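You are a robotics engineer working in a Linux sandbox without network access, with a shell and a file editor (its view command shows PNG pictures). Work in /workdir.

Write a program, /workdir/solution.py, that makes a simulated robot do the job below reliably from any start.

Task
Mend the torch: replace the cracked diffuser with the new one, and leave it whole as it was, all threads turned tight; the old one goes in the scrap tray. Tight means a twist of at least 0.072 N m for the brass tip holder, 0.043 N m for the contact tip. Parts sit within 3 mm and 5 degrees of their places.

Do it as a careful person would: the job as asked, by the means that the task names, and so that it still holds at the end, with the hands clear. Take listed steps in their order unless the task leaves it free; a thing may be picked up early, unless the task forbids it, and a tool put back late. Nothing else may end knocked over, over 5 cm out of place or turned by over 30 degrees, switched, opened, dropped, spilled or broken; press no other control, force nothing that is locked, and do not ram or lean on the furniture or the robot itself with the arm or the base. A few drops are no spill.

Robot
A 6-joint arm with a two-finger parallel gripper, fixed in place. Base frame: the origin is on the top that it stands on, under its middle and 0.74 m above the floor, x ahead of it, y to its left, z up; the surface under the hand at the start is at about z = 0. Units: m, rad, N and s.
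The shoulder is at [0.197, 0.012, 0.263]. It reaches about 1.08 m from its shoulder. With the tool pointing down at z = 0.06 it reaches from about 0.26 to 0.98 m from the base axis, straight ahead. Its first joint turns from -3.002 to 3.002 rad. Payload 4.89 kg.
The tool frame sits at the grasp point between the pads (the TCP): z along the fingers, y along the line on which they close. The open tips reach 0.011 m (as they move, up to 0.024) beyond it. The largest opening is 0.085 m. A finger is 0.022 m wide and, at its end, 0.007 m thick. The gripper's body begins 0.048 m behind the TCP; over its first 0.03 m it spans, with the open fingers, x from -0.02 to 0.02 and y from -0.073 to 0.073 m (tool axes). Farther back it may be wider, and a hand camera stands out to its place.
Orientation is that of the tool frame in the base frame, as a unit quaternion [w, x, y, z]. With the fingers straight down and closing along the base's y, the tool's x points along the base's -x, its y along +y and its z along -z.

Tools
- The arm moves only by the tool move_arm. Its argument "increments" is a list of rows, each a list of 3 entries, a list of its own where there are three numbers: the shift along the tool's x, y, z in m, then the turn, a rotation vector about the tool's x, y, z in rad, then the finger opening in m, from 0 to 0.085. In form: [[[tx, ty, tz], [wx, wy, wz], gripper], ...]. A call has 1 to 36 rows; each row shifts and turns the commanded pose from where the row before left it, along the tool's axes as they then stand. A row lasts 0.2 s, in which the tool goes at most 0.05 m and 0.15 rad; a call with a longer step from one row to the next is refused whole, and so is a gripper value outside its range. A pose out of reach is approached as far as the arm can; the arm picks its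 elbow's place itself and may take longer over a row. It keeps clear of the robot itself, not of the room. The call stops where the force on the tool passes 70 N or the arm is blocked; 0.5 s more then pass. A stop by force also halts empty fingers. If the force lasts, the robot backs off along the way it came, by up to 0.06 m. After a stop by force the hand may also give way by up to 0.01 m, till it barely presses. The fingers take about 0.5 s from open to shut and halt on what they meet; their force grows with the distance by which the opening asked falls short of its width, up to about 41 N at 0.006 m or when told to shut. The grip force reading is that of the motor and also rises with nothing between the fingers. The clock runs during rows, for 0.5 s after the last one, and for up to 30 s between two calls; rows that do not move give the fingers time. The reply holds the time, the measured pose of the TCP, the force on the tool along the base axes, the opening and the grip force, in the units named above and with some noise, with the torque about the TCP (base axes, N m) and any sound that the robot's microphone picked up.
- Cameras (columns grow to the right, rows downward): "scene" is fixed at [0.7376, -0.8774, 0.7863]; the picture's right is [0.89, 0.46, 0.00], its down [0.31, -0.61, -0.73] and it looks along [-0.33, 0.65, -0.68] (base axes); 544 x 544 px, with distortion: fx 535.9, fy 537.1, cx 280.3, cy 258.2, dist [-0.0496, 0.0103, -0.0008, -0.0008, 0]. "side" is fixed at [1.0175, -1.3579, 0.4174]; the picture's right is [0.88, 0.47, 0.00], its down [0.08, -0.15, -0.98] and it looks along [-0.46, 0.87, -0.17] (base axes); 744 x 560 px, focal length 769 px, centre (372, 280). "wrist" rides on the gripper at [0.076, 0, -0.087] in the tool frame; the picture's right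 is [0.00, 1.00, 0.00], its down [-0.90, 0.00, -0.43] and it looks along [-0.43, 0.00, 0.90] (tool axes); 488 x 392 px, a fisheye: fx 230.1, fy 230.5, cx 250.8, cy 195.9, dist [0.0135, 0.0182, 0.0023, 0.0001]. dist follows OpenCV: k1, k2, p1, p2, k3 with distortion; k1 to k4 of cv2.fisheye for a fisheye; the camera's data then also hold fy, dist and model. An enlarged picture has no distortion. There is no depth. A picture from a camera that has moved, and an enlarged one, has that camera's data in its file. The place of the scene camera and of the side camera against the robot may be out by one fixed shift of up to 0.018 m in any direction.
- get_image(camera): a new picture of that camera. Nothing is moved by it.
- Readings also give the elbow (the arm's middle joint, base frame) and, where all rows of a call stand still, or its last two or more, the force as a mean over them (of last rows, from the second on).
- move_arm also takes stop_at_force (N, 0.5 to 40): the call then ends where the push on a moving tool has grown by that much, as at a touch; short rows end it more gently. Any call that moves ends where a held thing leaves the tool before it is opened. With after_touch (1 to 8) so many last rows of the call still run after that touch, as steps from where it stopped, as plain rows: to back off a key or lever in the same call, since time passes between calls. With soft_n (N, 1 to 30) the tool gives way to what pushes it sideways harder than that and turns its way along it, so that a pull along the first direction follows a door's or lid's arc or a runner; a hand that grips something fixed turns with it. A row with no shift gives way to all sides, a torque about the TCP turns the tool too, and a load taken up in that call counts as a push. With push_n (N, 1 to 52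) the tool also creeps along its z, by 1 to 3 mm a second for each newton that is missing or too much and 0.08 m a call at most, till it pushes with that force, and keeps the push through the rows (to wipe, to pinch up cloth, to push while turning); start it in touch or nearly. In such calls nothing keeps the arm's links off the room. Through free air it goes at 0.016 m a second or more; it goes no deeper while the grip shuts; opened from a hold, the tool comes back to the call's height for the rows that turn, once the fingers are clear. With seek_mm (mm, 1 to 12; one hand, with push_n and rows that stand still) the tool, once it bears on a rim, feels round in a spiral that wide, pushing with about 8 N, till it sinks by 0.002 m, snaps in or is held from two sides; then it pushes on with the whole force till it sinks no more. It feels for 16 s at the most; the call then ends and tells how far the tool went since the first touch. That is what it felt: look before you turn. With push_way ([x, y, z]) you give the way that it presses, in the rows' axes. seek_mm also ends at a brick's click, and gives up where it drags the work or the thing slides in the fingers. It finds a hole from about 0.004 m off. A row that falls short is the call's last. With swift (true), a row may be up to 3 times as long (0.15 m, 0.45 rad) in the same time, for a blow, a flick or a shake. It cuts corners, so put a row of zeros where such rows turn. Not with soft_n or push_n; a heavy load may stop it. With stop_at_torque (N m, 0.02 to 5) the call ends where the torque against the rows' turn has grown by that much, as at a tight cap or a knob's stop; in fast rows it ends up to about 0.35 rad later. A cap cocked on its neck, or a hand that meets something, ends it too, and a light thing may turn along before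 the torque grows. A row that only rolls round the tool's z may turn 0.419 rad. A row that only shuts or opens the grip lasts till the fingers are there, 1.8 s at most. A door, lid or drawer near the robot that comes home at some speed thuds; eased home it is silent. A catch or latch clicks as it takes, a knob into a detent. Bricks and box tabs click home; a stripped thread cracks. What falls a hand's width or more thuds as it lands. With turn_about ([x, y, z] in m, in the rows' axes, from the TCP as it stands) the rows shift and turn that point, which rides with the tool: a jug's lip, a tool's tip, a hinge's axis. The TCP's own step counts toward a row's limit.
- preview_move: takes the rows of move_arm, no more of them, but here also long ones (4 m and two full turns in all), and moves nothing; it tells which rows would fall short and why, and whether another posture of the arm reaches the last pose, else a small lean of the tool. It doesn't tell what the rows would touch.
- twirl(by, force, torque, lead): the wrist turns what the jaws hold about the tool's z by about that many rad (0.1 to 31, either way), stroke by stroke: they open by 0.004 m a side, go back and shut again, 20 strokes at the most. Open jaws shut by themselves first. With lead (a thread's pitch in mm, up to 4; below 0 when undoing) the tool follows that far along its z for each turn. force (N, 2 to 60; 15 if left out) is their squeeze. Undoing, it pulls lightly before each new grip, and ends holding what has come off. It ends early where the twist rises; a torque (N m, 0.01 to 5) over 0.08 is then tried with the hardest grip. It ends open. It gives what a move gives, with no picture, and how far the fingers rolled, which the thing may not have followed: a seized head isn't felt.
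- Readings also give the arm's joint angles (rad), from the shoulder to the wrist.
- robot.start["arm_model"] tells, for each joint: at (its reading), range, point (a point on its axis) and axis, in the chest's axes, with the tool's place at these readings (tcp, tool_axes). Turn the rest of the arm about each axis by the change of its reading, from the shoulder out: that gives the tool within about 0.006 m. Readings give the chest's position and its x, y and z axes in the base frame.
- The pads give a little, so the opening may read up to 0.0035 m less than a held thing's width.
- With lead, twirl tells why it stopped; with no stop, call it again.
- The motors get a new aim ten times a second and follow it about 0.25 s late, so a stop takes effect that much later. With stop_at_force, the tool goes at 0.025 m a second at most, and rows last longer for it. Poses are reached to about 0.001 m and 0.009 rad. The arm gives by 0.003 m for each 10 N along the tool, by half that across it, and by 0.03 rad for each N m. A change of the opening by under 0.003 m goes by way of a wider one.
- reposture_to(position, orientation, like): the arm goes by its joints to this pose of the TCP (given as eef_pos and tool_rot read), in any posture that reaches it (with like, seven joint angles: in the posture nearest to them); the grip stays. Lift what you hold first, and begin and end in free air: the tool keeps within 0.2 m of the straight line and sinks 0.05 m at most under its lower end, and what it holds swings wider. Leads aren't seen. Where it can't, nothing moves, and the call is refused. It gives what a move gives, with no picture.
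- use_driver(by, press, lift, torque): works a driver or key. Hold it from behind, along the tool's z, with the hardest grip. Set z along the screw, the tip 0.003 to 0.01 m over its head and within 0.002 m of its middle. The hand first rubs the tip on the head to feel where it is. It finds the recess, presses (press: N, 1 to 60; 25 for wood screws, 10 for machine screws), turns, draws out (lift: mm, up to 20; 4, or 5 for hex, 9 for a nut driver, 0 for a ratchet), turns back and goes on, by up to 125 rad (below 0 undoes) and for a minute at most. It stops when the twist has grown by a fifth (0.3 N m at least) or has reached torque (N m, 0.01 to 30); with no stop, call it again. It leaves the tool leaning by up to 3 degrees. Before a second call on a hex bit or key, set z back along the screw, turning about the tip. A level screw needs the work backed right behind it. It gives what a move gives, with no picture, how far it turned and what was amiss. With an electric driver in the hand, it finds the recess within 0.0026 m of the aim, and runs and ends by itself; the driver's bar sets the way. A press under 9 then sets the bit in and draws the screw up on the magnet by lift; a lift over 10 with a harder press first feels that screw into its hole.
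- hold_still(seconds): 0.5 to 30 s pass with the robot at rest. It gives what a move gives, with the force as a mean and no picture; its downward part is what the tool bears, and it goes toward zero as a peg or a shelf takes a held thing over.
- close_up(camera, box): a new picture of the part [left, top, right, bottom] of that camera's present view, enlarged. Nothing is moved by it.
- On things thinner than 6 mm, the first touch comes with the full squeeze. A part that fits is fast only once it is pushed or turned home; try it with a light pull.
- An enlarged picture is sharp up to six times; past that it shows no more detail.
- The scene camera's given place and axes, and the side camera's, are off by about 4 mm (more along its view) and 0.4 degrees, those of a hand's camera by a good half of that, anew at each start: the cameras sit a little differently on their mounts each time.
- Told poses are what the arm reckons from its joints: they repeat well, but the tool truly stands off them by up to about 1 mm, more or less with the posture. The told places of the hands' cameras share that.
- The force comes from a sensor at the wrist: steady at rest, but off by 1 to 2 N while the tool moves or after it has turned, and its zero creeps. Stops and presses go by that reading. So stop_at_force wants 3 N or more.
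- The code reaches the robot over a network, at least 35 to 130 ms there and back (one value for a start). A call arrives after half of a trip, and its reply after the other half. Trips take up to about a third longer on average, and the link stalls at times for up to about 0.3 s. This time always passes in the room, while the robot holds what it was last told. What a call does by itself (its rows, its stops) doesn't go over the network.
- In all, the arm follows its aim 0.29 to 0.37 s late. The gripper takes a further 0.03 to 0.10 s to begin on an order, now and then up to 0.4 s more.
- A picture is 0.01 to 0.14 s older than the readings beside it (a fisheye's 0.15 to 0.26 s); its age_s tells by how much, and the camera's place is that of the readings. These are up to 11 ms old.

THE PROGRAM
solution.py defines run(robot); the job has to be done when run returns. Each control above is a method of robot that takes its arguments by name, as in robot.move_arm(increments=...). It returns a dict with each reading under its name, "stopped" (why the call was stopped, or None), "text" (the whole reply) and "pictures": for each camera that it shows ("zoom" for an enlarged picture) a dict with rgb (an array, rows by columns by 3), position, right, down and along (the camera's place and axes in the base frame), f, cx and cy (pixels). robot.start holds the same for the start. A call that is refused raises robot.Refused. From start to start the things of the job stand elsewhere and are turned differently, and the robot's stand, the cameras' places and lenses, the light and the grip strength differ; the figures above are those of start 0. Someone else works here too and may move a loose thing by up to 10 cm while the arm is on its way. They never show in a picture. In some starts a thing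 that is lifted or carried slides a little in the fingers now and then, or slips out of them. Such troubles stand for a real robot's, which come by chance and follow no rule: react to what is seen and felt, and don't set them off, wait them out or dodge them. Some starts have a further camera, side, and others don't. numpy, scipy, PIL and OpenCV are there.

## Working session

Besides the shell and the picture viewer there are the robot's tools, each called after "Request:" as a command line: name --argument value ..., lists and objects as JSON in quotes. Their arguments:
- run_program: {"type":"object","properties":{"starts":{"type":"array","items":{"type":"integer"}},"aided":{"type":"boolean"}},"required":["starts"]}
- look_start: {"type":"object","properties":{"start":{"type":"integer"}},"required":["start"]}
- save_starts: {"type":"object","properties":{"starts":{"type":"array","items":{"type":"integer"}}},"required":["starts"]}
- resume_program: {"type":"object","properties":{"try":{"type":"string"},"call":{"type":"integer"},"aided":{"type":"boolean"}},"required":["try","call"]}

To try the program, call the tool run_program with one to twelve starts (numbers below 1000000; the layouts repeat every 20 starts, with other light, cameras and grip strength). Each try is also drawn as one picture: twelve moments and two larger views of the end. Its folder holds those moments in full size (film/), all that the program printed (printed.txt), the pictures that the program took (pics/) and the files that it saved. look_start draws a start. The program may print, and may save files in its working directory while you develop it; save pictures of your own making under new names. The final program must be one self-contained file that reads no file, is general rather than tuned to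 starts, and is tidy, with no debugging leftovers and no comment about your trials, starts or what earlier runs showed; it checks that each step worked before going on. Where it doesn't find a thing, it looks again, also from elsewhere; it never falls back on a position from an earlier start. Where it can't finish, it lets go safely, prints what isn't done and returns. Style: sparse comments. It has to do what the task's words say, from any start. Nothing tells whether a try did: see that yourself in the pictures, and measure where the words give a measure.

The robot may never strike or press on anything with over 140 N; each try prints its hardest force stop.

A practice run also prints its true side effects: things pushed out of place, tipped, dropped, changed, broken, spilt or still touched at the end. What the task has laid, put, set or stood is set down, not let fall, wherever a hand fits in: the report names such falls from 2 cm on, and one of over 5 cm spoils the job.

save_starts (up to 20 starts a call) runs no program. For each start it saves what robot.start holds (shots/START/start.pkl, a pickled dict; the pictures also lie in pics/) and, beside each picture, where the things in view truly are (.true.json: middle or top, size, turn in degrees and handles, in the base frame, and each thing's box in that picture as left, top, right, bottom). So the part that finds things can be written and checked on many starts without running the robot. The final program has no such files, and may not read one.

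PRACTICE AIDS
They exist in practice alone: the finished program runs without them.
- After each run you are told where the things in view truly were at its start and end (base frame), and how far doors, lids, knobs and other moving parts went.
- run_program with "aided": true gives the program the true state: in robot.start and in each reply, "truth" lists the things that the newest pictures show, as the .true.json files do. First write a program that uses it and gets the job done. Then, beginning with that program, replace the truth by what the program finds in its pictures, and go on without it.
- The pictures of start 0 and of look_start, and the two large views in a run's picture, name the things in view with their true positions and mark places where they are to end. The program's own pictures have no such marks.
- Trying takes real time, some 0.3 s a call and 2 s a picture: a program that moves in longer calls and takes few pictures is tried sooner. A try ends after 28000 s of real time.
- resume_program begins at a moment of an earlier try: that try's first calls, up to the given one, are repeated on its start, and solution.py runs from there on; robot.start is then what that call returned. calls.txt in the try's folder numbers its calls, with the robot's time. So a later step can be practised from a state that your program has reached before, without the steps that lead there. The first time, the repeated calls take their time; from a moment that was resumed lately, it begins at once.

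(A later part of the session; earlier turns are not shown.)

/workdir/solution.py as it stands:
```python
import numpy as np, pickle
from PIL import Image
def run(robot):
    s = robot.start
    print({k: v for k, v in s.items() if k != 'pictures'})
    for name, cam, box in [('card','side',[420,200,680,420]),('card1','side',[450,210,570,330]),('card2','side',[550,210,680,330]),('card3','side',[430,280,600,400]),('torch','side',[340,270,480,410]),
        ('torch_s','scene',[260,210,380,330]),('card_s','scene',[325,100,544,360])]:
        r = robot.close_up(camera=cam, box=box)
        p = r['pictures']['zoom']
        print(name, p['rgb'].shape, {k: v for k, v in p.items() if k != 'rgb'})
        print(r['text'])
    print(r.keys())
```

View /tmp/sc0.png

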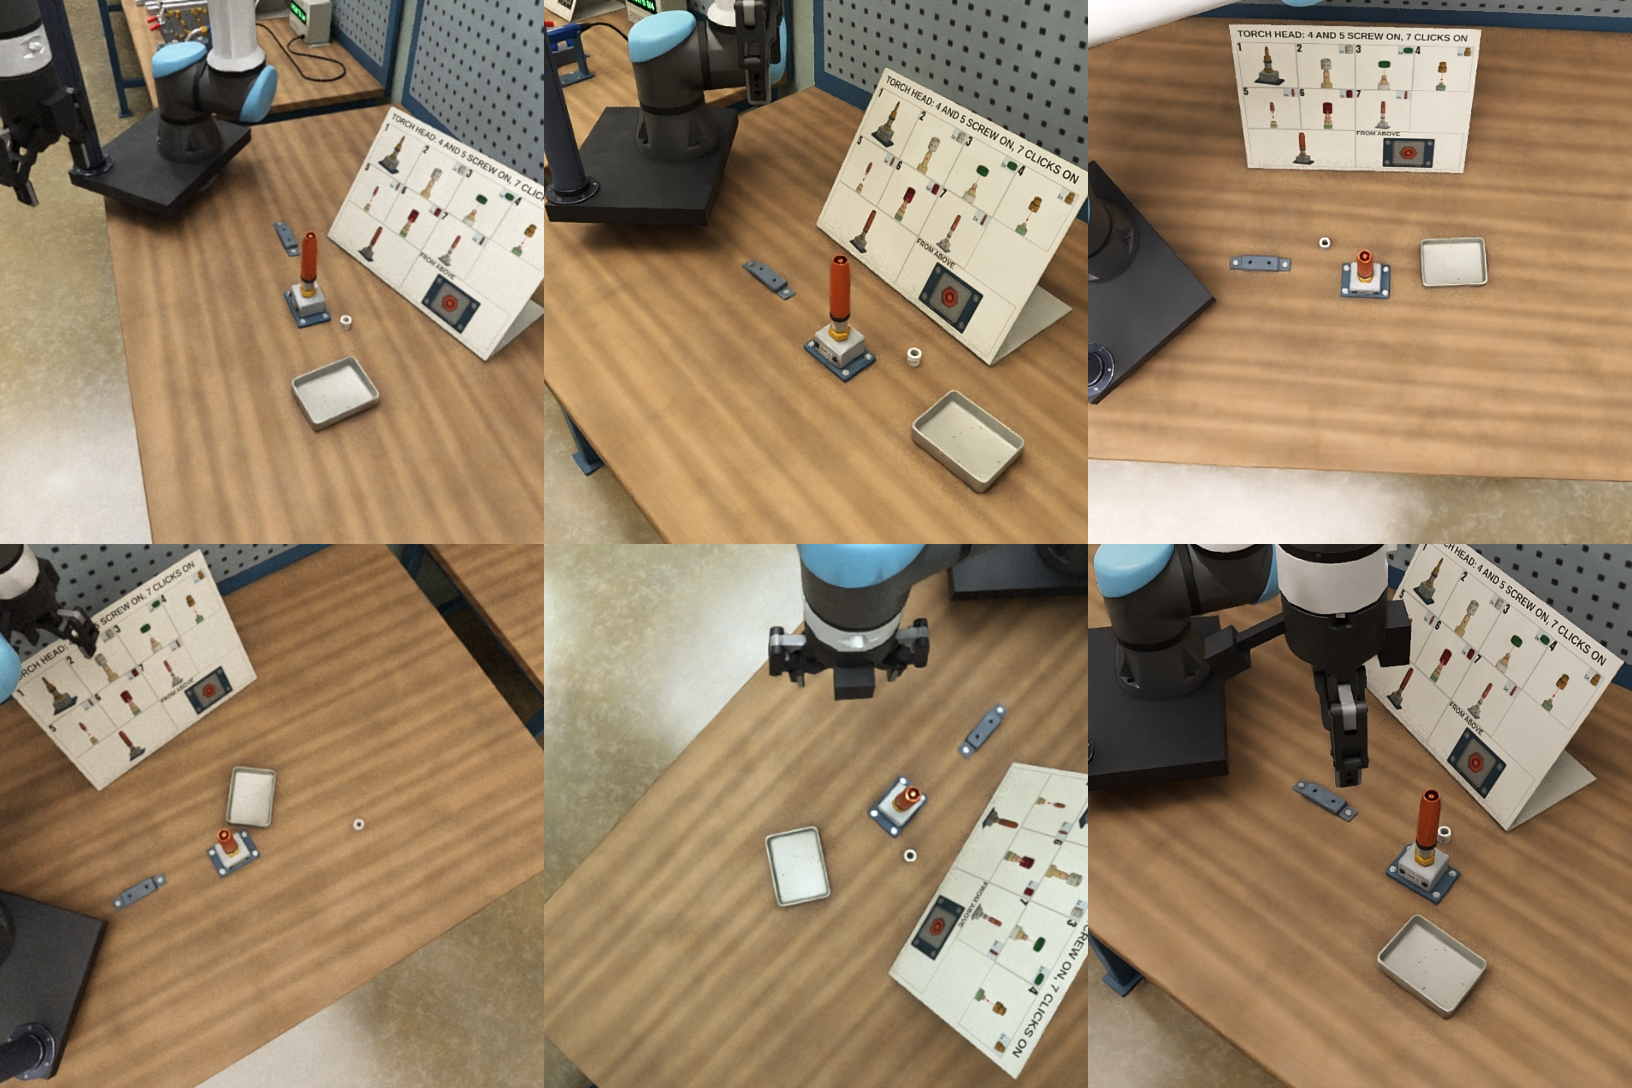

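View /tmp/sc6.png

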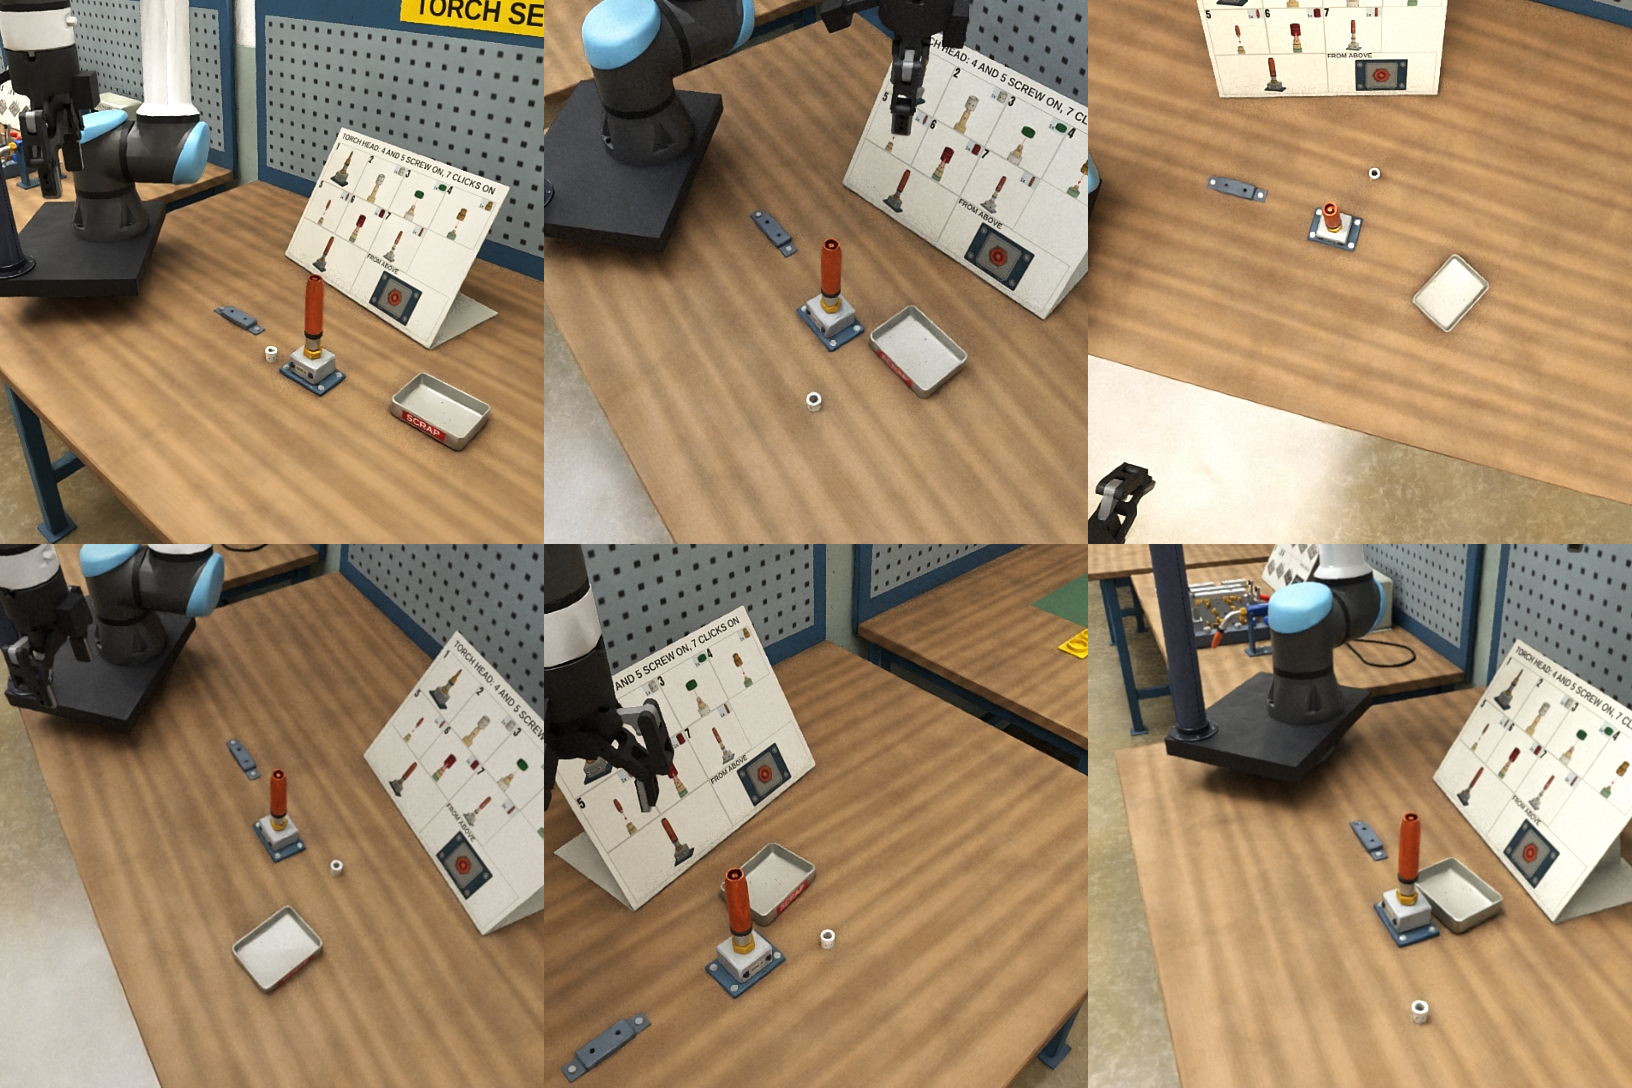

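View /tmp/sc12.png

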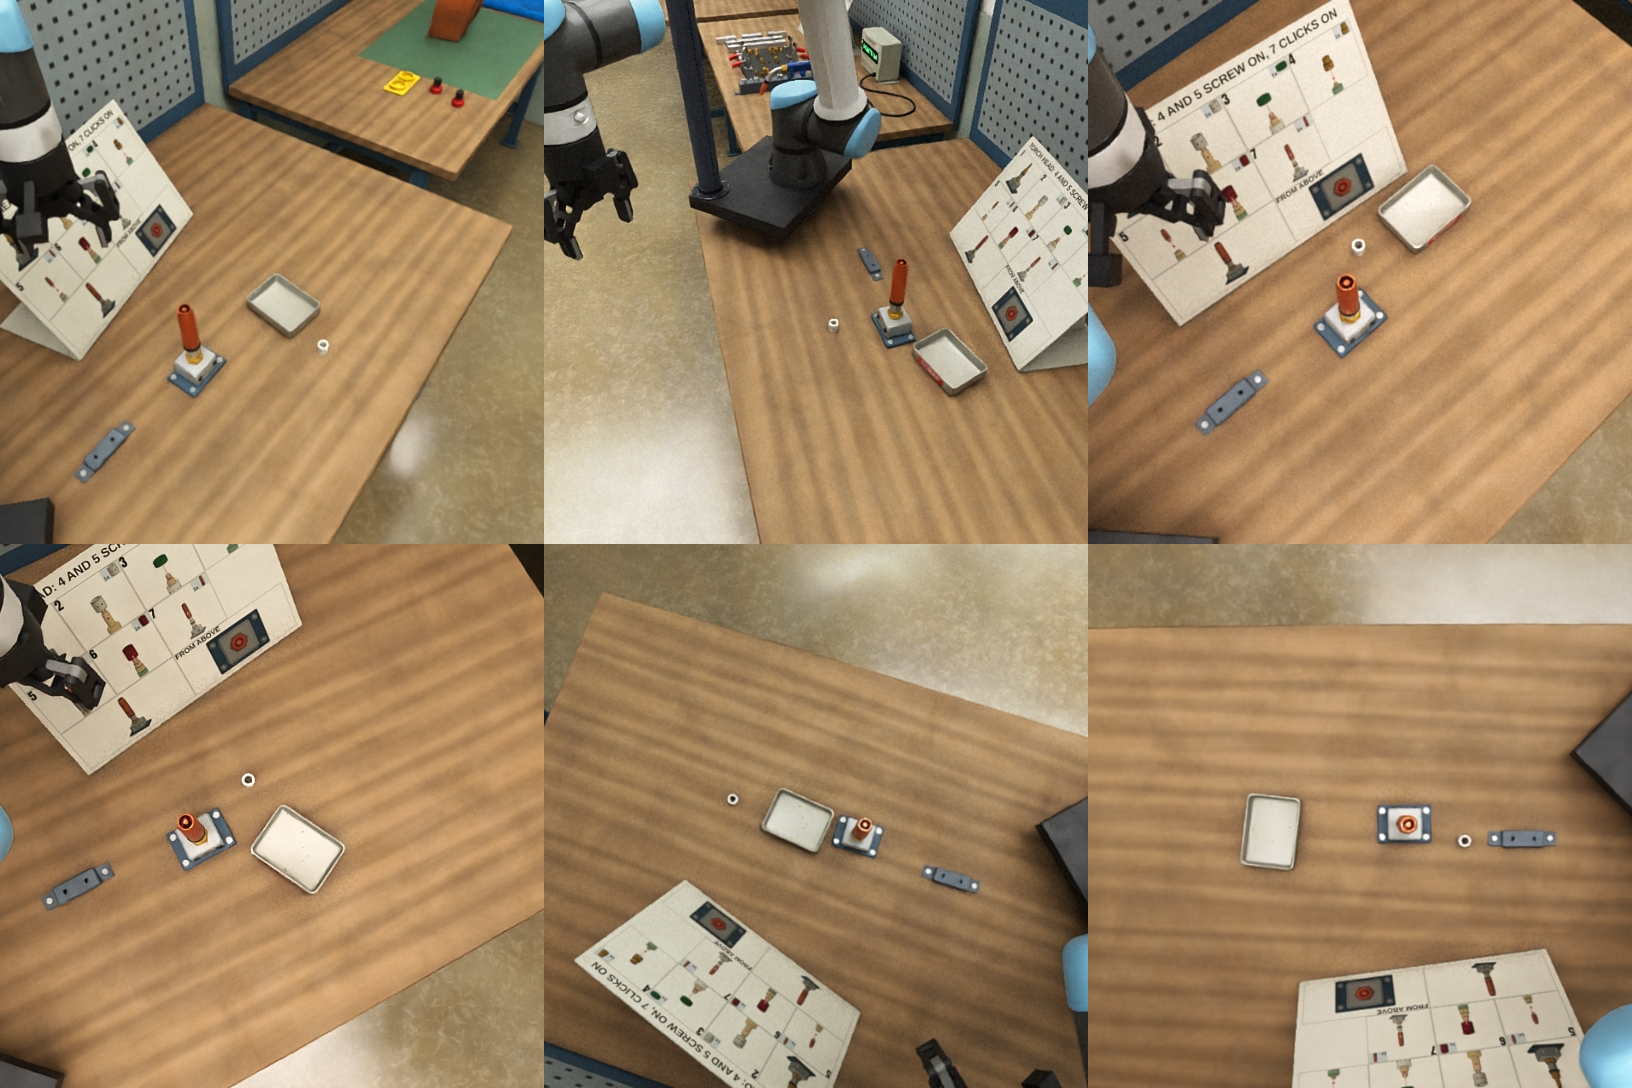

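```bash
mkdir -p /workdir/dev; cd /workdir/dev; cat > base.py <<'EOF'
import numpy as np, cv2, pickle
from scipy.spatial.transform import Rotation as Rot

DOWN = np.diag([-1.0, 1.0, -1.0])

def rz(a):
    return Rot.from_rotvec([0, 0, a]).as_matrix()

def project(pic, P):
    d = np.asarray(P, float) - pic['position']
    x, y, z = d @ pic['right'], d @ pic['down'], d @ pic['along']
    k = pic.get('dist')
    if pic.get('model') == 'fisheye':
        r = np.hypot(x, y) + 1e-12
        t = np.arctan2(r, z)
        s = t * (1 + k[0]*t**2 + k[1]*t**4 + k[2]*t**6 + k[3]*t**8) / r
        u, v = x*s, y*s
    else:
        u, v = x/z, y/z
        if k is not None:
            r2 = u*u + v*v
            g = 1 + k[0]*r2 + k[1]*r2**2 + k[4]*r2**3
            u, v = u*g + 2*k[2]*u*v + k[3]*(r2+2*u*u), v*g + k[2]*(r2+2*v*v) + 2*k[3]*u*v
    return np.stack([pic['cx'] + pic['f']*u, pic['cy'] + pic.get('fy', pic['f'])*v], -1)

class Arm:
    def __init__(s, robot):
        s.robot = robot
        s.take(robot.start)
        s.w = s.r['width']
        s.n = 0
    def take(s, r):
        s.r = r
        s.p = np.array(r['eef_pos'])
        q = r['tool_rot']
        s.R = Rot.from_quat([q[1], q[2], q[3], q[0]]).as_matrix()
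        m = s.R @ DOWN
        s.yaw = np.arctan2(m[1, 0], m[0, 0])
        return r
    def show(s, tag=''):
        r = s.r
        print(tag, 't', r['time_s'], 'p', r['eef_pos'], 'yaw %.3f' % s.yaw, 'tilt', np.round(s.R[:2, 2], 4), 'F', r['force'], 'T', r['torque'], 'w', r['width'], 'g', r['grasp_force'], 'q6', r['joint angles'][-1], 'stop', r['stopped'], '|', [l for l in r['text'].split('\n') if l.split(':')[0] not in ('time_s','eef_pos','tool_rot','force','torque','width','grasp_force','joint angles','elbow','chest position','chest axes')])
    def go(s, p=None, yaw=None, w=None, step=0.045, still=0, **kw):
        p = s.p if p is None else np.asarray(p, float)
        yaw = s.yaw if yaw is None else yaw
        if w is not None: s.w = w
        rv = Rot.from_matrix(rz(yaw) @ DOWN @ s.R.T).as_rotvec()
        n = int(max(1, np.ceil(np.linalg.norm(p - s.p)/step), np.ceil(np.linalg.norm(rv)/0.14)))
        rows, R = [], s.R
        dR = Rot.from_rotvec(rv/n).as_matrix()
        for i in range(n):
            rows.append([(R.T @ (p - s.p)/n).tolist(), (R.T @ rv/n).tolist(), s.w])
            R = dR @ R
        rows += [[[0,0,0],[0,0,0],s.w]]*still
        for i in range(0, len(rows), 36):
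            s.take(s.robot.move_arm(increments=rows[i:i+36], **kw))
            if s.r['stopped']: break
        return s.r
    def rel(s, d=(0,0,0), roll=0, w=None, n=1, still=0, **kw):
        if w is not None: s.w = w
        rows = [[(s.R.T @ np.array(d, float)/n).tolist(), [0,0,roll/n], s.w]]*n + [[[0,0,0],[0,0,0],s.w]]*still
        return s.take(s.robot.move_arm(increments=rows, **kw))
    def grip(s, w, still=2, **kw):
        s.w = w
        return s.take(s.robot.move_arm(increments=[[[0,0,0],[0,0,0],w]]*(1+still), **kw))
    def zoom(s, cam, P, half):
        pic = dict(s.robot.start['pictures'][cam])
        if cam == 'wrist':
            pic['position'] = s.p + s.R @ [0.076, 0, -0.087]
            pic['right'], pic['down'], pic['along'] = s.R @ [0,1,0], s.R @ [-0.9028,0,-0.43], s.R @ [-0.43,0,0.9028]
        u, v = project(pic, P)
        h = half / np.linalg.norm(np.array(P) - pic['position']) * pic['f']
        r = s.robot.close_up(camera=cam, box=[int(u-h), int(v-h), int(u+h), int(v+h)])
        return r['pictures']['zoom']
    def truth(s, r=None):
        for t in (r or s.r).get('truth', []): print('    ', t)
EOF
cat > e1.py <<'EOF'
def run(robot):
    a = Arm(robot)
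    T = [t for t in robot.start['truth'] if t['name']=='copper nozzle'][0]['centre']
    x, y = T[:2]
    a.go([x, y, 0.30], yaw=0.8); a.show('above'); print(a.r.keys(), list(a.r['pictures']))
    a.go([x, y, 0.215]); a.show('above')
    robot.get_image(camera='wrist')
    a.zoom('wrist', [x,y,0.17], 0.03)
    a.go([x, y, 0.150], w=0.05, still=3); a.show('down')
    a.grip(0.0); a.show('grip')
    a.grip(0.0); a.show('grip')
    robot.get_image(camera='wrist')
    a.zoom('side', [x,y,0.15], 0.08)
    for i in range(8):
        a.rel([0,0,0.002], still=2); a.show('pull')
    a.rel([0,0,0.1], n=5); a.show('up')
    r = robot.get_image(camera='wrist'); a.truth(r)
    a.zoom('side', [x,y,0.13], 0.06)
    a.zoom('scene', [x,y,0.13], 0.06)
    r = robot.get_image(camera='side'); a.truth(r)
EOF
cat base.py e1.py > ../solution.py
```

```text
(no output)
```

Request:
run_program --starts '[0]' --aided true

```text
start 0: the program ran to its end; ended at 23 s after 22 calls; force stops 0; side effects: th nozzle is still touched; picture: runs/003_start0/film.png
truly, at the start (base frame, m): diffuser middle [0.567, -0.261, 0.01], turned -96.0 degrees; copper nozzle middle [0.484, -0.251, 0.135], turned -45.0 degrees; scrap top [0.607, -0.409, 0.004], turned -128.0 degrees
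truly, at the end (base frame, m): diffuser middle [0.567, -0.261, 0.01], turned -96.0 degrees; insulator ring middle [0.484, -0.251, 0.129], turned -45.0 degrees; spatter guard middle [0.484, -0.251, 0.146], turned -45.0 degrees; contact tip middle [0.484, -0.251, 0.164], turned -45.0 degrees; copper nozzle middle [0.484, -0.251, 0.251], turned -45.0 degrees; cracked diffuser middle [0.484, -0.251, 0.115], turned -45.0 degrees; scrap top [0.607, -0.409, 0.004], turned -128.0 degrees; leaflet middle [0.668, -0.05, 0.133], turned -25.0 degrees; scrap tray middle [0.607, -0.409, 0.014], turned -128.0 degrees
, -0.11, -0.02] w 0.0277 g 40.2 q6 -1.607 stop None | ["joints allow a turn about the tool's z of: [4.538, -1.396]"]
     {'name': 'diffuser', 'centre': [0.567, -0.261, 0.01], 'size': [0.02, 0.02, 0.02], 'yaw': -96.0, 'tilt': 0, 'foot_top_z': [0.0, 0.02]}
     {'name': 'spatter guard', 'centre': [0.484, -0.251, 0.146], 'size': [0.022, 0.022, 0.026], 'yaw': -45.0, 'tilt': 0, 'foot_top_z': [0.133, 0.159]}
     {'name': 'contact tip', 'centre': [0.484, -0.251, 0.164], 'size': [0.01, 0.01, 0.032], 'yaw': -45.0, 'tilt': 0, 'foot_top_z': [0.148, 0.18]}
     {'name': 'copper nozzle', 'centre': [0.484, -0.25, 0.251], 'size': [0.028, 0.028, 0.092], 'yaw': -45.0, 'tilt': 0, 'foot_top_z': [0.205, 0.297]}
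     {'name': 'cracked diffuser', 'centre': [0.484, -0.251, 0.115], 'size': [0.02, 0.02, 0.02], 'yaw': -45.0, 'tilt': 0, 'foot_top_z': [0.105, 0.125]}
     {'name': 'scrap', 'top': [0.607, -0.409, 0.004], 'size': [0.114, 0.084], 'yaw': -128.0}
     {'name': 'leaflet', 'centre': [0.668, -0.05, 0.133], 'size': [0.42, 0.193, 0.265], 'yaw': -25.0, 'tilt': 0, 'foot_top_z': [0.0, 0.265]}
     {'name': 'scrap tray', 'centre': [0.607, -0.409, 0.014], 'size': [0.12, 0.09, 0.028], 'yaw': -128.0, 'tilt': 0, 'foot_top_z': [0.0, 0.028]}
     {'name': 'diffuser', 'centre': [0.567, -0.261, 0.01], 'size': [0.02, 0.02, 0.02], 'yaw': -96.0, 'tilt': 0, 'foot_top_z': [0.0, 0.02]}
     {'name': 'insulator ring', 'centre': [0.484, -0.251, 0.129], 'size': [0.02, 0.02, 0.008], 'yaw': -45.0, 'tilt': 0, 'foot_top_z': [0.125, 0.133]}
     {'name': 'spatter guard', 'centre': [0.484, -0.251, 0.146], 'size': [0.022, 0.022, 0.026], 'yaw': -45.0, 'tilt': 0, 'foot_top_z': [0.133, 0.159]}
     {'name': 'contact tip', 'centre': [0.484, -0.251, 0.164], 'size': [0.01, 0.01, 0.032], 'yaw': -45.0, 'tilt': 0, 'foot_top_z': [0.148, 0.18]}
     {'name': 'copper nozzle', 'centre': [0.484, -0.251, 0.251], 'size': [0.028, 0.028, 0.092], 'yaw': -45.0, 'tilt': 0, 'foot_top_z': [0.205, 0.297]}
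     {'name': 'cracked diffuser', 'centre': [0.484, -0.251, 0.115], 'size': [0.02, 0.02, 0.02], 'yaw': -45.0, 'tilt': 0, 'foot_top_z': [0.105, 0.125]}
     {'name': 'scrap', 'top': [0.607, -0.409, 0.004], 'size': [0.114, 0.084], 'yaw': -128.0}
     {'name': 'leaflet', 'centre': [0.668, -0.05, 0.133], 'size': [0.42, 0.193, 0.265], 'yaw': -25.0, 'tilt': 0, 'foot_top_z': [0.0, 0.265]}
     {'name': 'scrap tray', 'centre': [0.607, -0.409, 0.014], 'size': [0.12, 0.09, 0.028], 'yaw': -128.0, 'tilt': 0, 'foot_top_z': [0.0, 0.028]}
```

```bash
cd /workdir; grep -v "^  " runs/003_start0/printed.txt; ls runs/003_start0/pics | grep png; cat runs/003_start0/calls.txt
cat > dev/tile.py <<'EOF'
import sys
from PIL import Image
out, cols, *fs = sys.argv[1:]
cols=int(cols)
ims=[Image.open(f).convert('RGB') for f in fs]
w=max(i.width for i in ims); h=max(i.height for i in ims)
rows=(len(ims)+cols-1)//cols
o=Image.new('RGB',(w*cols,h*rows))
for k,i in enumerate(ims): o.paste(i,((k%cols)*w,(k//cols)*h))
if o.width>1700: o=o.resize((1700,int(o.height*1700/o.width)),Image.LANCZOS)
o.save(out)
EOF
python3 dev/tile.py /tmp/t.png 3 $(ls runs/003_start0/pics/*.png | grep -v 000_ | head -7)
```

```text
above t 2.7 p [0.4841, -0.2506, 0.2999] yaw 0.799 tilt [0.0018 0.0008] F [-1.2, -2.5, 2.2] T [0.32, -0.19, -0.03] w 0.085 g 0.0 q6 -1.609 stop None | ["joints allow a turn about the tool's z of: [4.538, -1.396]"]
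dict_keys(['stopped', 'text', 'time_s', 'eef_pos', 'tool_rot', 'force', 'torque', 'width', 'grasp_force', 'joint angles', 'elbow', "joints allow a turn about the tool's z of", 'chest position', 'chest axes', 'truth', 'pictures']) []
above t 3.9 p [0.4839, -0.2515, 0.216] yaw 0.799 tilt [0.0011 0.0026] F [-1.1, -2.3, 2.6] T [0.28, -0.17, 0.0] w 0.085 g 0.0 q6 -1.611 stop None | ["joints allow a turn about the tool's z of: [4.538, -1.396]"]
down t 5.9 p [0.4841, -0.2515, 0.1495] yaw 0.799 tilt [-0.0063 -0.0005] F [-0.4, -2.5, 2.5] T [0.3, -0.07, -0.01] w 0.0499 g 0.1 q6 -1.607 stop None | ['mean force: [-0.63, -2.52, 1.93]', "joints allow a turn about the tool's z of: [4.538, -1.396]"]
grip t 7.5 p [0.484, -0.2513, 0.1497] yaw 0.799 tilt [-0.0063 -0.0005] F [-0.5, -2.1, 2.3] T [0.25, -0.08, -0.02] w 0.0277 g 40.3 q6 -1.607 stop None | ['mean force: [-0.74, -2.03, 2.71]', "joints allow a turn about the tool's z of: [4.538, -1.396]"]
grip t 8.9 p [0.484, -0.2513, 0.1497] yaw 0.799 tilt [-0.0063 -0.0005] F [-0.5, -1.9, 2.4] T [0.19, -0.11, -0.02] w 0.0277 g 40.2 q6 -1.607 stop None | ['mean force: [-0.53, -2.19, 2.5]', "joints allow a turn about the tool's z of: [4.538, -1.396]"]
pull t 10.6 p [0.484, -0.2513, 0.1497] yaw 0.799 tilt [-0.0063 -0.0005] F [0.0, -2.6, -4.0] T [0.22, -0.1, -0.02] w 0.0277 g 40.6 q6 -1.607 stop None | ['mean force: [0.16, -2.75, -3.04]', "joints allow a turn about the tool's z of: [4.538, -1.396]"]
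pull t 12.0 p [0.4837, -0.2515, 0.15] yaw 0.799 tilt [-0.0063 -0.0005] F [0.6, -2.9, -8.8] T [0.23, -0.05, -0.01] w 0.0277 g 40.3 q6 -1.607 stop None | ['mean force: [0.45, -3.1, -8.56]', "joints allow a turn about the tool's z of: [4.538, -1.396]"]
pull t 13.4 p [0.4839, -0.2514, 0.1521] yaw 0.799 tilt [-0.0063 -0.0005] F [0.3, -2.5, -9.3] T [0.23, -0.04, -0.01] w 0.0277 g 40.0 q6 -1.607 stop None | ['mean force: [-0.01, -2.58, -9.13]', "joints allow a turn about the tool's z of: [4.538, -1.396]"]
pull t 14.8 p [0.4839, -0.2514, 0.1565] yaw 0.799 tilt [-0.0063 -0.0005] F [-0.8, -2.6, -1.3] T [0.35, -0.09, -0.04] w 0.0277 g 40.2 q6 -1.607 stop None | ['mean force: [-1.07, -2.45, -3.2]', "joints allow a turn about the tool's z of: [4.538, -1.396]"]
pull t 16.2 p [0.4841, -0.2515, 0.1583] yaw 0.799 tilt [-0.0063 -0.0005] F [-0.8, -2.4, -2.9] T [0.3, -0.11, -0.03] w 0.0277 g 40.0 q6 -1.607 stop None | ['mean force: [-0.79, -2.43, -2.87]', "joints allow a turn about the tool's z of: [4.538, -1.396]"]
pull t 17.6 p [0.4838, -0.2517, 0.1609] yaw 0.799 tilt [-0.0063 -0.0005] F [-0.9, -3.0, 0.0] T [0.44, -0.12, -0.04] w 0.0277 g 40.1 q6 -1.607 stop None | ['mean force: [-0.96, -2.54, -0.39]', "joints allow a turn about the tool's z of: [4.538, -1.396]", 'heard: pop']
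pull t 19.0 p [0.4839, -0.2515, 0.1636] yaw 0.799 tilt [-0.0063 -0.0005] F [-0.2, -2.8, 0.3] T [0.37, -0.06, -0.04] w 0.0277 g 39.8 q6 -1.607 stop None | ['mean force: [-0.44, -2.54, 0.41]', "joints allow a turn about the tool's z of: [4.538, -1.396]"]
pull t 20.4 p [0.4839, -0.2513, 0.1653] yaw 0.799 tilt [-0.0063 -0.0005] F [-0.9, -2.7, 0.2] T [0.36, -0.14, -0.03] w 0.0277 g 40.2 q6 -1.607 stop None | ['mean force: [-0.73, -2.85, 0.16]', "joints allow a turn about the tool's z of: [4.538, -1.396]"]
up t 22.1 p [0.4836, -0.2511, 0.2657] yaw 0.799 tilt [-0.0055 -0.0023] F [-0.7, -2.7, 0.3] T [0.35, -0.11, -0.02] w 0.0277 g 40.2 q6 -1.607 stop None | ["joints allow a turn about the tool's z of: [4.538, -1.396]"]
000_scene.png
000_side.png
000_wrist.png
003_wrist.png
004_zoom.png
009_wrist.png
010_zoom.png
022_wrist.png
023_zoom.png
024_zoom.png
025_side.png
1 2.7 s move_arm
2 3.9 s move_arm
3 4.0 s get_image
4 4.1 s close_up
5 5.9 s move_arm
6 7.5 s move_arm
7 8.9 s move_arm
8 9.1 s get_image
9 9.2 s close_up
10 10.6 s move_arm
11 12.0 s move_arm
12 13.4 s move_arm
13 14.8 s move_arm
14 16.2 s move_arm
15 17.6 s move_arm
16 19.0 s move_arm
17 20.4 s move_arm
18 22.1 s move_arm
19 22.2 s get_image
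20 22.3 s close_up
21 22.4 s close_up
22 22.6 s get_image
```

View /tmp/t.png

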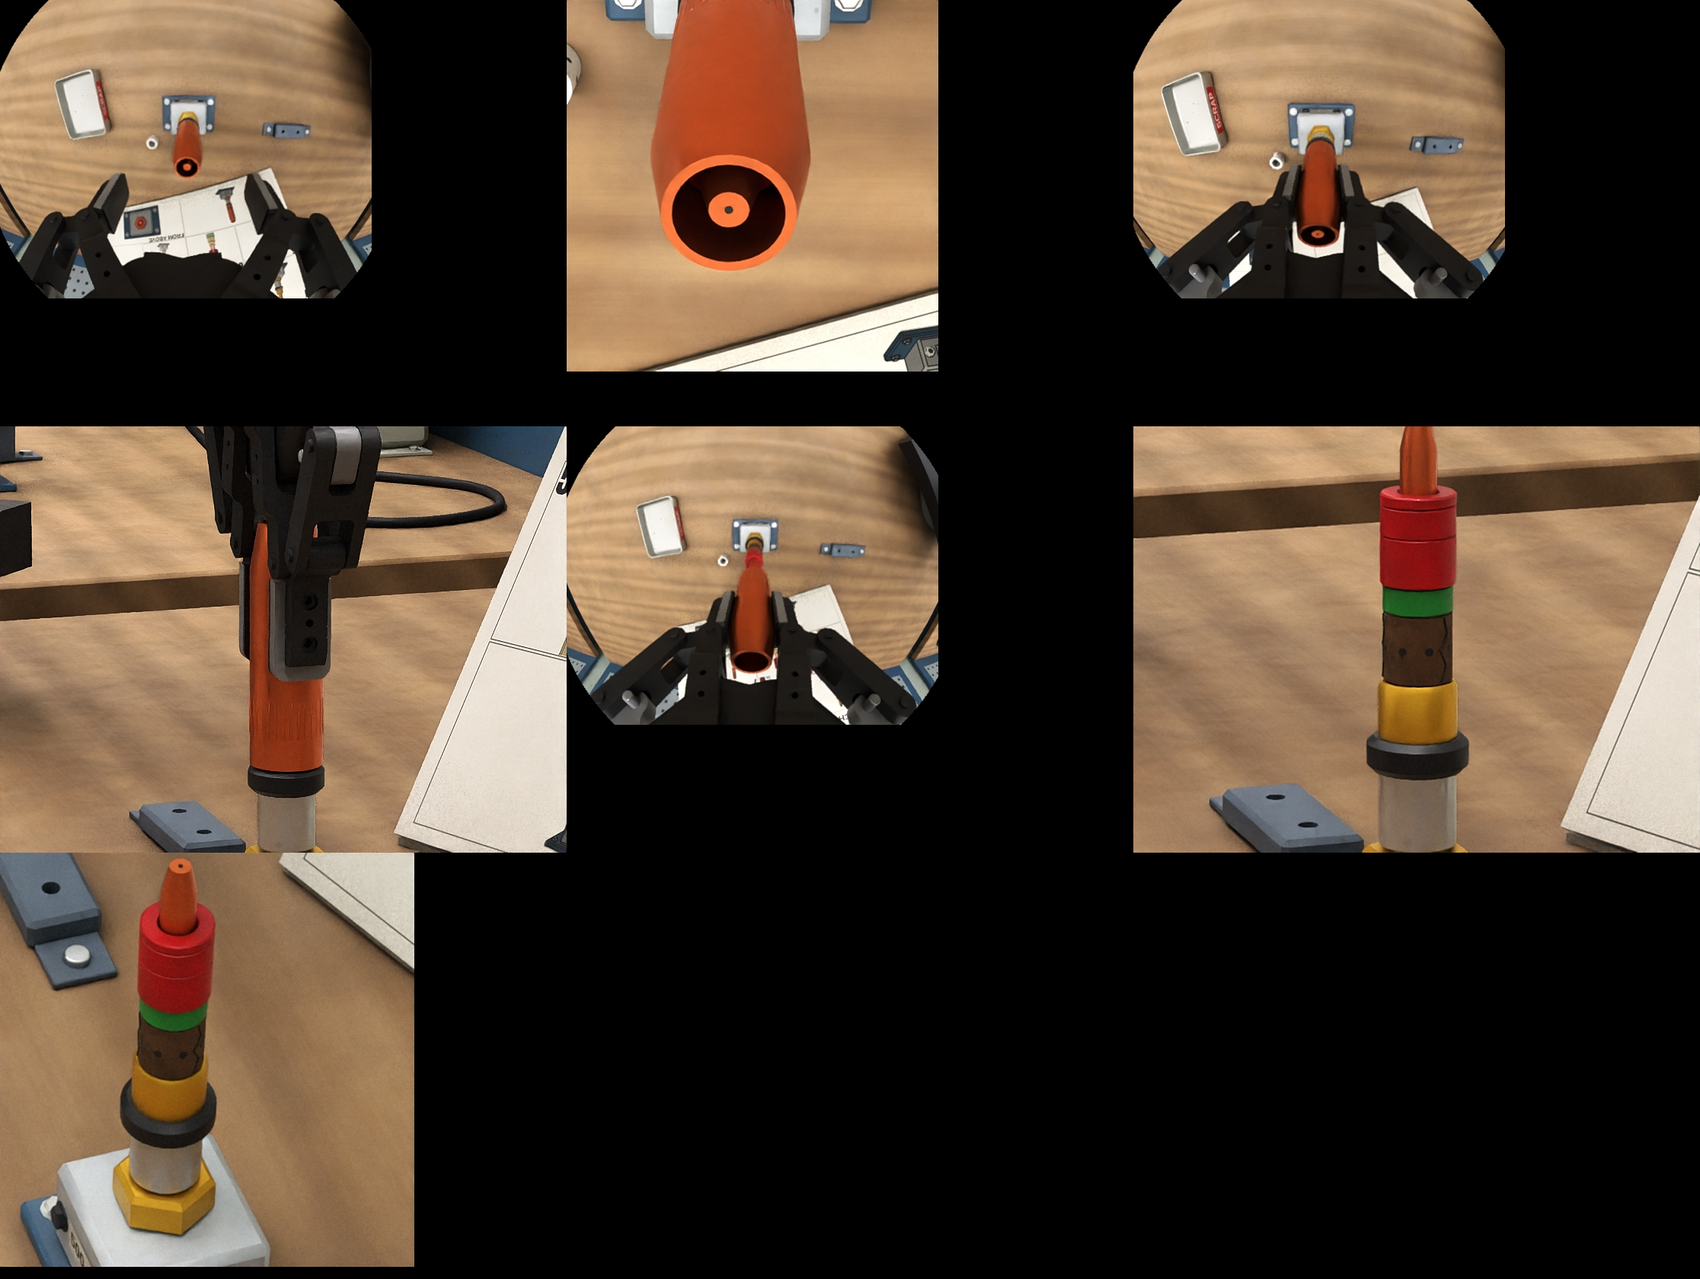

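```bash
cd /workdir/dev; python3 - <<'EOF'
s=open('base.py').read()
s=s.replace("""        s.n = 0
""","""        s.sync()
    def sync(s):
        s.cp, s.cR, s.cyaw = s.p.copy(), s.R.copy(), s.yaw
""")
a=s.index("    def go(s"); b=s.index("    def grip(s")
s=s[:a]+'''    def go(s, p=None, yaw=None, w=None, step=0.045, still=0, **kw):
        p = s.cp.copy() if p is None else np.asarray(p, float)
        yaw = s.cyaw if yaw is None else yaw
        if w is not None: s.w = w
        rv = Rot.from_matrix(rz(yaw) @ DOWN @ s.cR.T).as_rotvec()
        n = int(max(1, np.ceil(np.linalg.norm(p - s.cp)/step), np.ceil(np.linalg.norm(rv)/0.14)))
        rows, R = [], s.cR
        dR = Rot.from_rotvec(rv/n).as_matrix()
        for i in range(n):
            rows.append([(R.T @ (p - s.cp)/n).tolist(), (R.T @ rv/n).tolist(), s.w])
            R = dR @ R
        rows += [[[0,0,0],[0,0,0],s.w]]*still
        s.cp, s.cR, s.cyaw = p, R, yaw
        for i in range(0, len(rows), 36):
            s.take(s.robot.move_arm(increments=rows[i:i+36], **kw))
            if s.r['stopped']:
                s.cp = s.p.copy()
                break
        return s.r
    def rel(s, d=(0,0,0), **kw):
        return s.go(s.cp + np.array(d, float), **kw)
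    def z(s, z, **kw):
        return s.go([s.cp[0], s.cp[1], z], **kw)
    def twirl(s, **kw):
        s.take(s.robot.twirl(**kw)); s.sync(); s.w = s.r['width']
        return s.r
'''+s[b:]
s=s.replace("'stop', r['stopped'], '|'","'err', np.round((s.p-s.cp)*1000,1), 'stop', r['stopped'], '|'").replace("'chest axes')","'chest axes', \"joints allow a turn about the tool's z of\")")
open('base.py','w').write(s)
EOF
cat > e2.py <<'EOF'
def run(robot):
    a = Arm(robot)
    T = [t for t in robot.start['truth'] if t['name']=='copper nozzle'][0]['centre']
    x, y = T[:2]
    x, y = 0.4845, -0.2510
    a.go([0.40, -0.40, 0.30], yaw=0.8, w=0); a.show('above')
    a.z(0.04, still=3); a.show('low')
    a.z(0.015, stop_at_force=4); a.show('table')
    a.rel(still=3); a.show('table')
    a.rel([0,0,0.005], still=3); a.show('up5')
    a.z(0.25, w=0.05); a.show('up')
    a.go([x, y, 0.25]); a.show('above')
    a.z(0.160, still=3); a.show('down')
    a.grip(0.0); a.show('grip')
    a.z(0.185, step=0.005); a.show('pull')
    a.z(0.275); a.show('up')
    a.go([0.33, -0.25, 0.275]); a.show()
    a.z(0.08); a.show()
    a.z(0.06, stop_at_force=4); a.show('set')
    a.rel(still=3); a.show()
    a.grip(0.05); a.show('open')
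    a.z(0.25); a.show()
    a.go([x, y, 0.25], w=0.04); a.show('above')
    a.z(0.163, still=3); a.show('down')
    a.grip(0.0); a.show('grip guard')
    a.z(0.225, step=0.01); a.show('up')
    r = robot.get_image(camera='wrist'); a.truth(r)
    a.zoom('side', [x,y,0.15], 0.045)
    a.zoom('wrist', [x,y,0.2], 0.03)
    a.go([0.36, -0.34, 0.225]); a.show()
    a.z(0.04); a.show()
    a.z(0.02, stop_at_force=4); a.show('set')
    a.grip(0.04); a.show('open')
    a.z(0.22); a.show()
    a.zoom('scene', [x,y,0.15], 0.045)
    a.go([x, y, 0.22], w=0.03); a.show('above')
    a.zoom('wrist', [x,y,0.16], 0.03)
    r = robot.get_image(camera='side'); a.truth(r)
EOF
cat base.py e2.py > ../solution.py
```

```text
(no output)
```

Request:
run_program --starts '[0]' --aided true

```text
start 0: the program ran to its end; ended at 47 s after 33 calls; force stops 0; side effects: none; picture: runs/004_start0/film.png
truly, at the start (base frame, m): diffuser middle [0.567, -0.261, 0.01], turned -96.0 degrees; copper nozzle middle [0.484, -0.251, 0.135], turned -45.0 degrees; scrap top [0.607, -0.409, 0.004], turned -128.0 degrees
truly, at the end (base frame, m): diffuser middle [0.567, -0.261, 0.01], turned -96.0 degrees; insulator ring middle [0.484, -0.251, 0.129], turned -45.0 degrees; spatter guard middle [0.36, -0.34, 0.013], turned -45.0 degrees; brass tip holder middle [0.484, -0.251, 0.144], turned -45.0 degrees; contact tip middle [0.484, -0.251, 0.164], turned -45.0 degrees; copper nozzle middle [0.33, -0.25, 0.046], turned -45.0 degrees; cracked diffuser middle [0.484, -0.251, 0.115], turned -45.0 degrees; scrap top [0.607, -0.409, 0.004], turned -128.0 degrees; scrap tray middle [0.607, -0.409, 0.014], turned -128.0 degrees; leaflet middle [0.668, -0.05, 0.133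], turned -25.0 degrees
.1, 0.2, 0.2] T [-0.01, 0.03, -0.02] w 0.0215 g 40.7 q6 -1.948 err [0.6 0.2 1. ] stop None | []
set t 41.6 p [0.3605, -0.3399, 0.0302] yaw 0.801 tilt [0. 0.] F [0.0, -0.6, -0.5] T [0.06, -0.01, 0.01] w 0.0215 g 40.9 q6 -1.948 err [0. 0. 0.] stop stopped in row 1: the force on the tool changed by as much as was asked; the commanded pose now lies on the row's line, as far along as the tool got | ["stopped in row 1: the force on the tool changed by as much as was asked; the commanded pose now lies on the row's line, as far along as the tool got"]
open t 43.2 p [0.3605, -0.3399, 0.0302] yaw 0.801 tilt [0. 0.] F [0.2, -0.7, -1.3] T [0.11, 0.02, 0.0] w 0.041 g 0.1 q6 -1.948 err [0. 0. 0.] stop None | ['mean force: [0.12, -0.64, -1.21]']
 t 45.0 p [0.3607, -0.3395, 0.2192] yaw 0.801 tilt [ 0.0008 -0.0018] F [-0.1, -0.5, -1.4] T [0.07, -0.02, 0.0] w 0.041 g 0.0 q6 -1.948 err [ 0.2  0.4 -0.8] stop None | []
above t 46.6 p [0.4848, -0.2507, 0.2201] yaw 0.801 tilt [-0.0037 -0.0016] F [-0.3, -0.7, -1.1] T [0.1, -0.06, -0.01] w 0.0296 g 0.0 q6 -1.607 err [0.3 0.3 0.1] stop None | []
     {'name': 'diffuser', 'centre': [0.567, -0.261, 0.01], 'size': [0.02, 0.02, 0.02], 'yaw': -96.0, 'tilt': 0, 'foot_top_z': [0.0, 0.02]}
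     {'name': 'insulator ring', 'centre': [0.484, -0.251, 0.129], 'size': [0.02, 0.02, 0.008], 'yaw': -45.0, 'tilt': 0, 'foot_top_z': [0.125, 0.133]}
     {'name': 'spatter guard', 'centre': [0.36, -0.34, 0.013], 'size': [0.022, 0.022, 0.026], 'yaw': -45.0, 'tilt': 0, 'foot_top_z': [0.0, 0.026]}
     {'name': 'brass tip holder', 'centre': [0.484, -0.251, 0.144], 'size': [0.016, 0.018, 0.022], 'yaw': -45.0, 'tilt': 0, 'foot_top_z': [0.133, 0.155]}
     {'name': 'contact tip', 'centre': [0.484, -0.251, 0.164], 'size': [0.01, 0.01, 0.032], 'yaw': -45.0, 'tilt': 0, 'foot_top_z': [0.148, 0.18]}
     {'name': 'copper nozzle', 'centre': [0.33, -0.25, 0.046], 'size': [0.028, 0.028, 0.092], 'yaw': -45.0, 'tilt': 0, 'foot_top_z': [0.0, 0.092]}
     {'name': 'cracked diffuser', 'centre': [0.484, -0.251, 0.115], 'size': [0.02, 0.02, 0.02], 'yaw': -45.0, 'tilt': 0, 'foot_top_z': [0.105, 0.125]}
     {'name': 'scrap', 'top': [0.607, -0.409, 0.004], 'size': [0.114, 0.084], 'yaw': -128.0}
     {'name': 'scrap tray', 'centre': [0.607, -0.409, 0.014], 'size': [0.12, 0.09, 0.028], 'yaw': -128.0, 'tilt': 0, 'foot_top_z': [0.0, 0.028]}
     {'name': 'leaflet', 'centre': [0.668, -0.05, 0.133], 'size': [0.42, 0.193, 0.265], 'yaw': -25.0, 'tilt': 0, 'foot_top_z': [0.0, 0.265]}
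```

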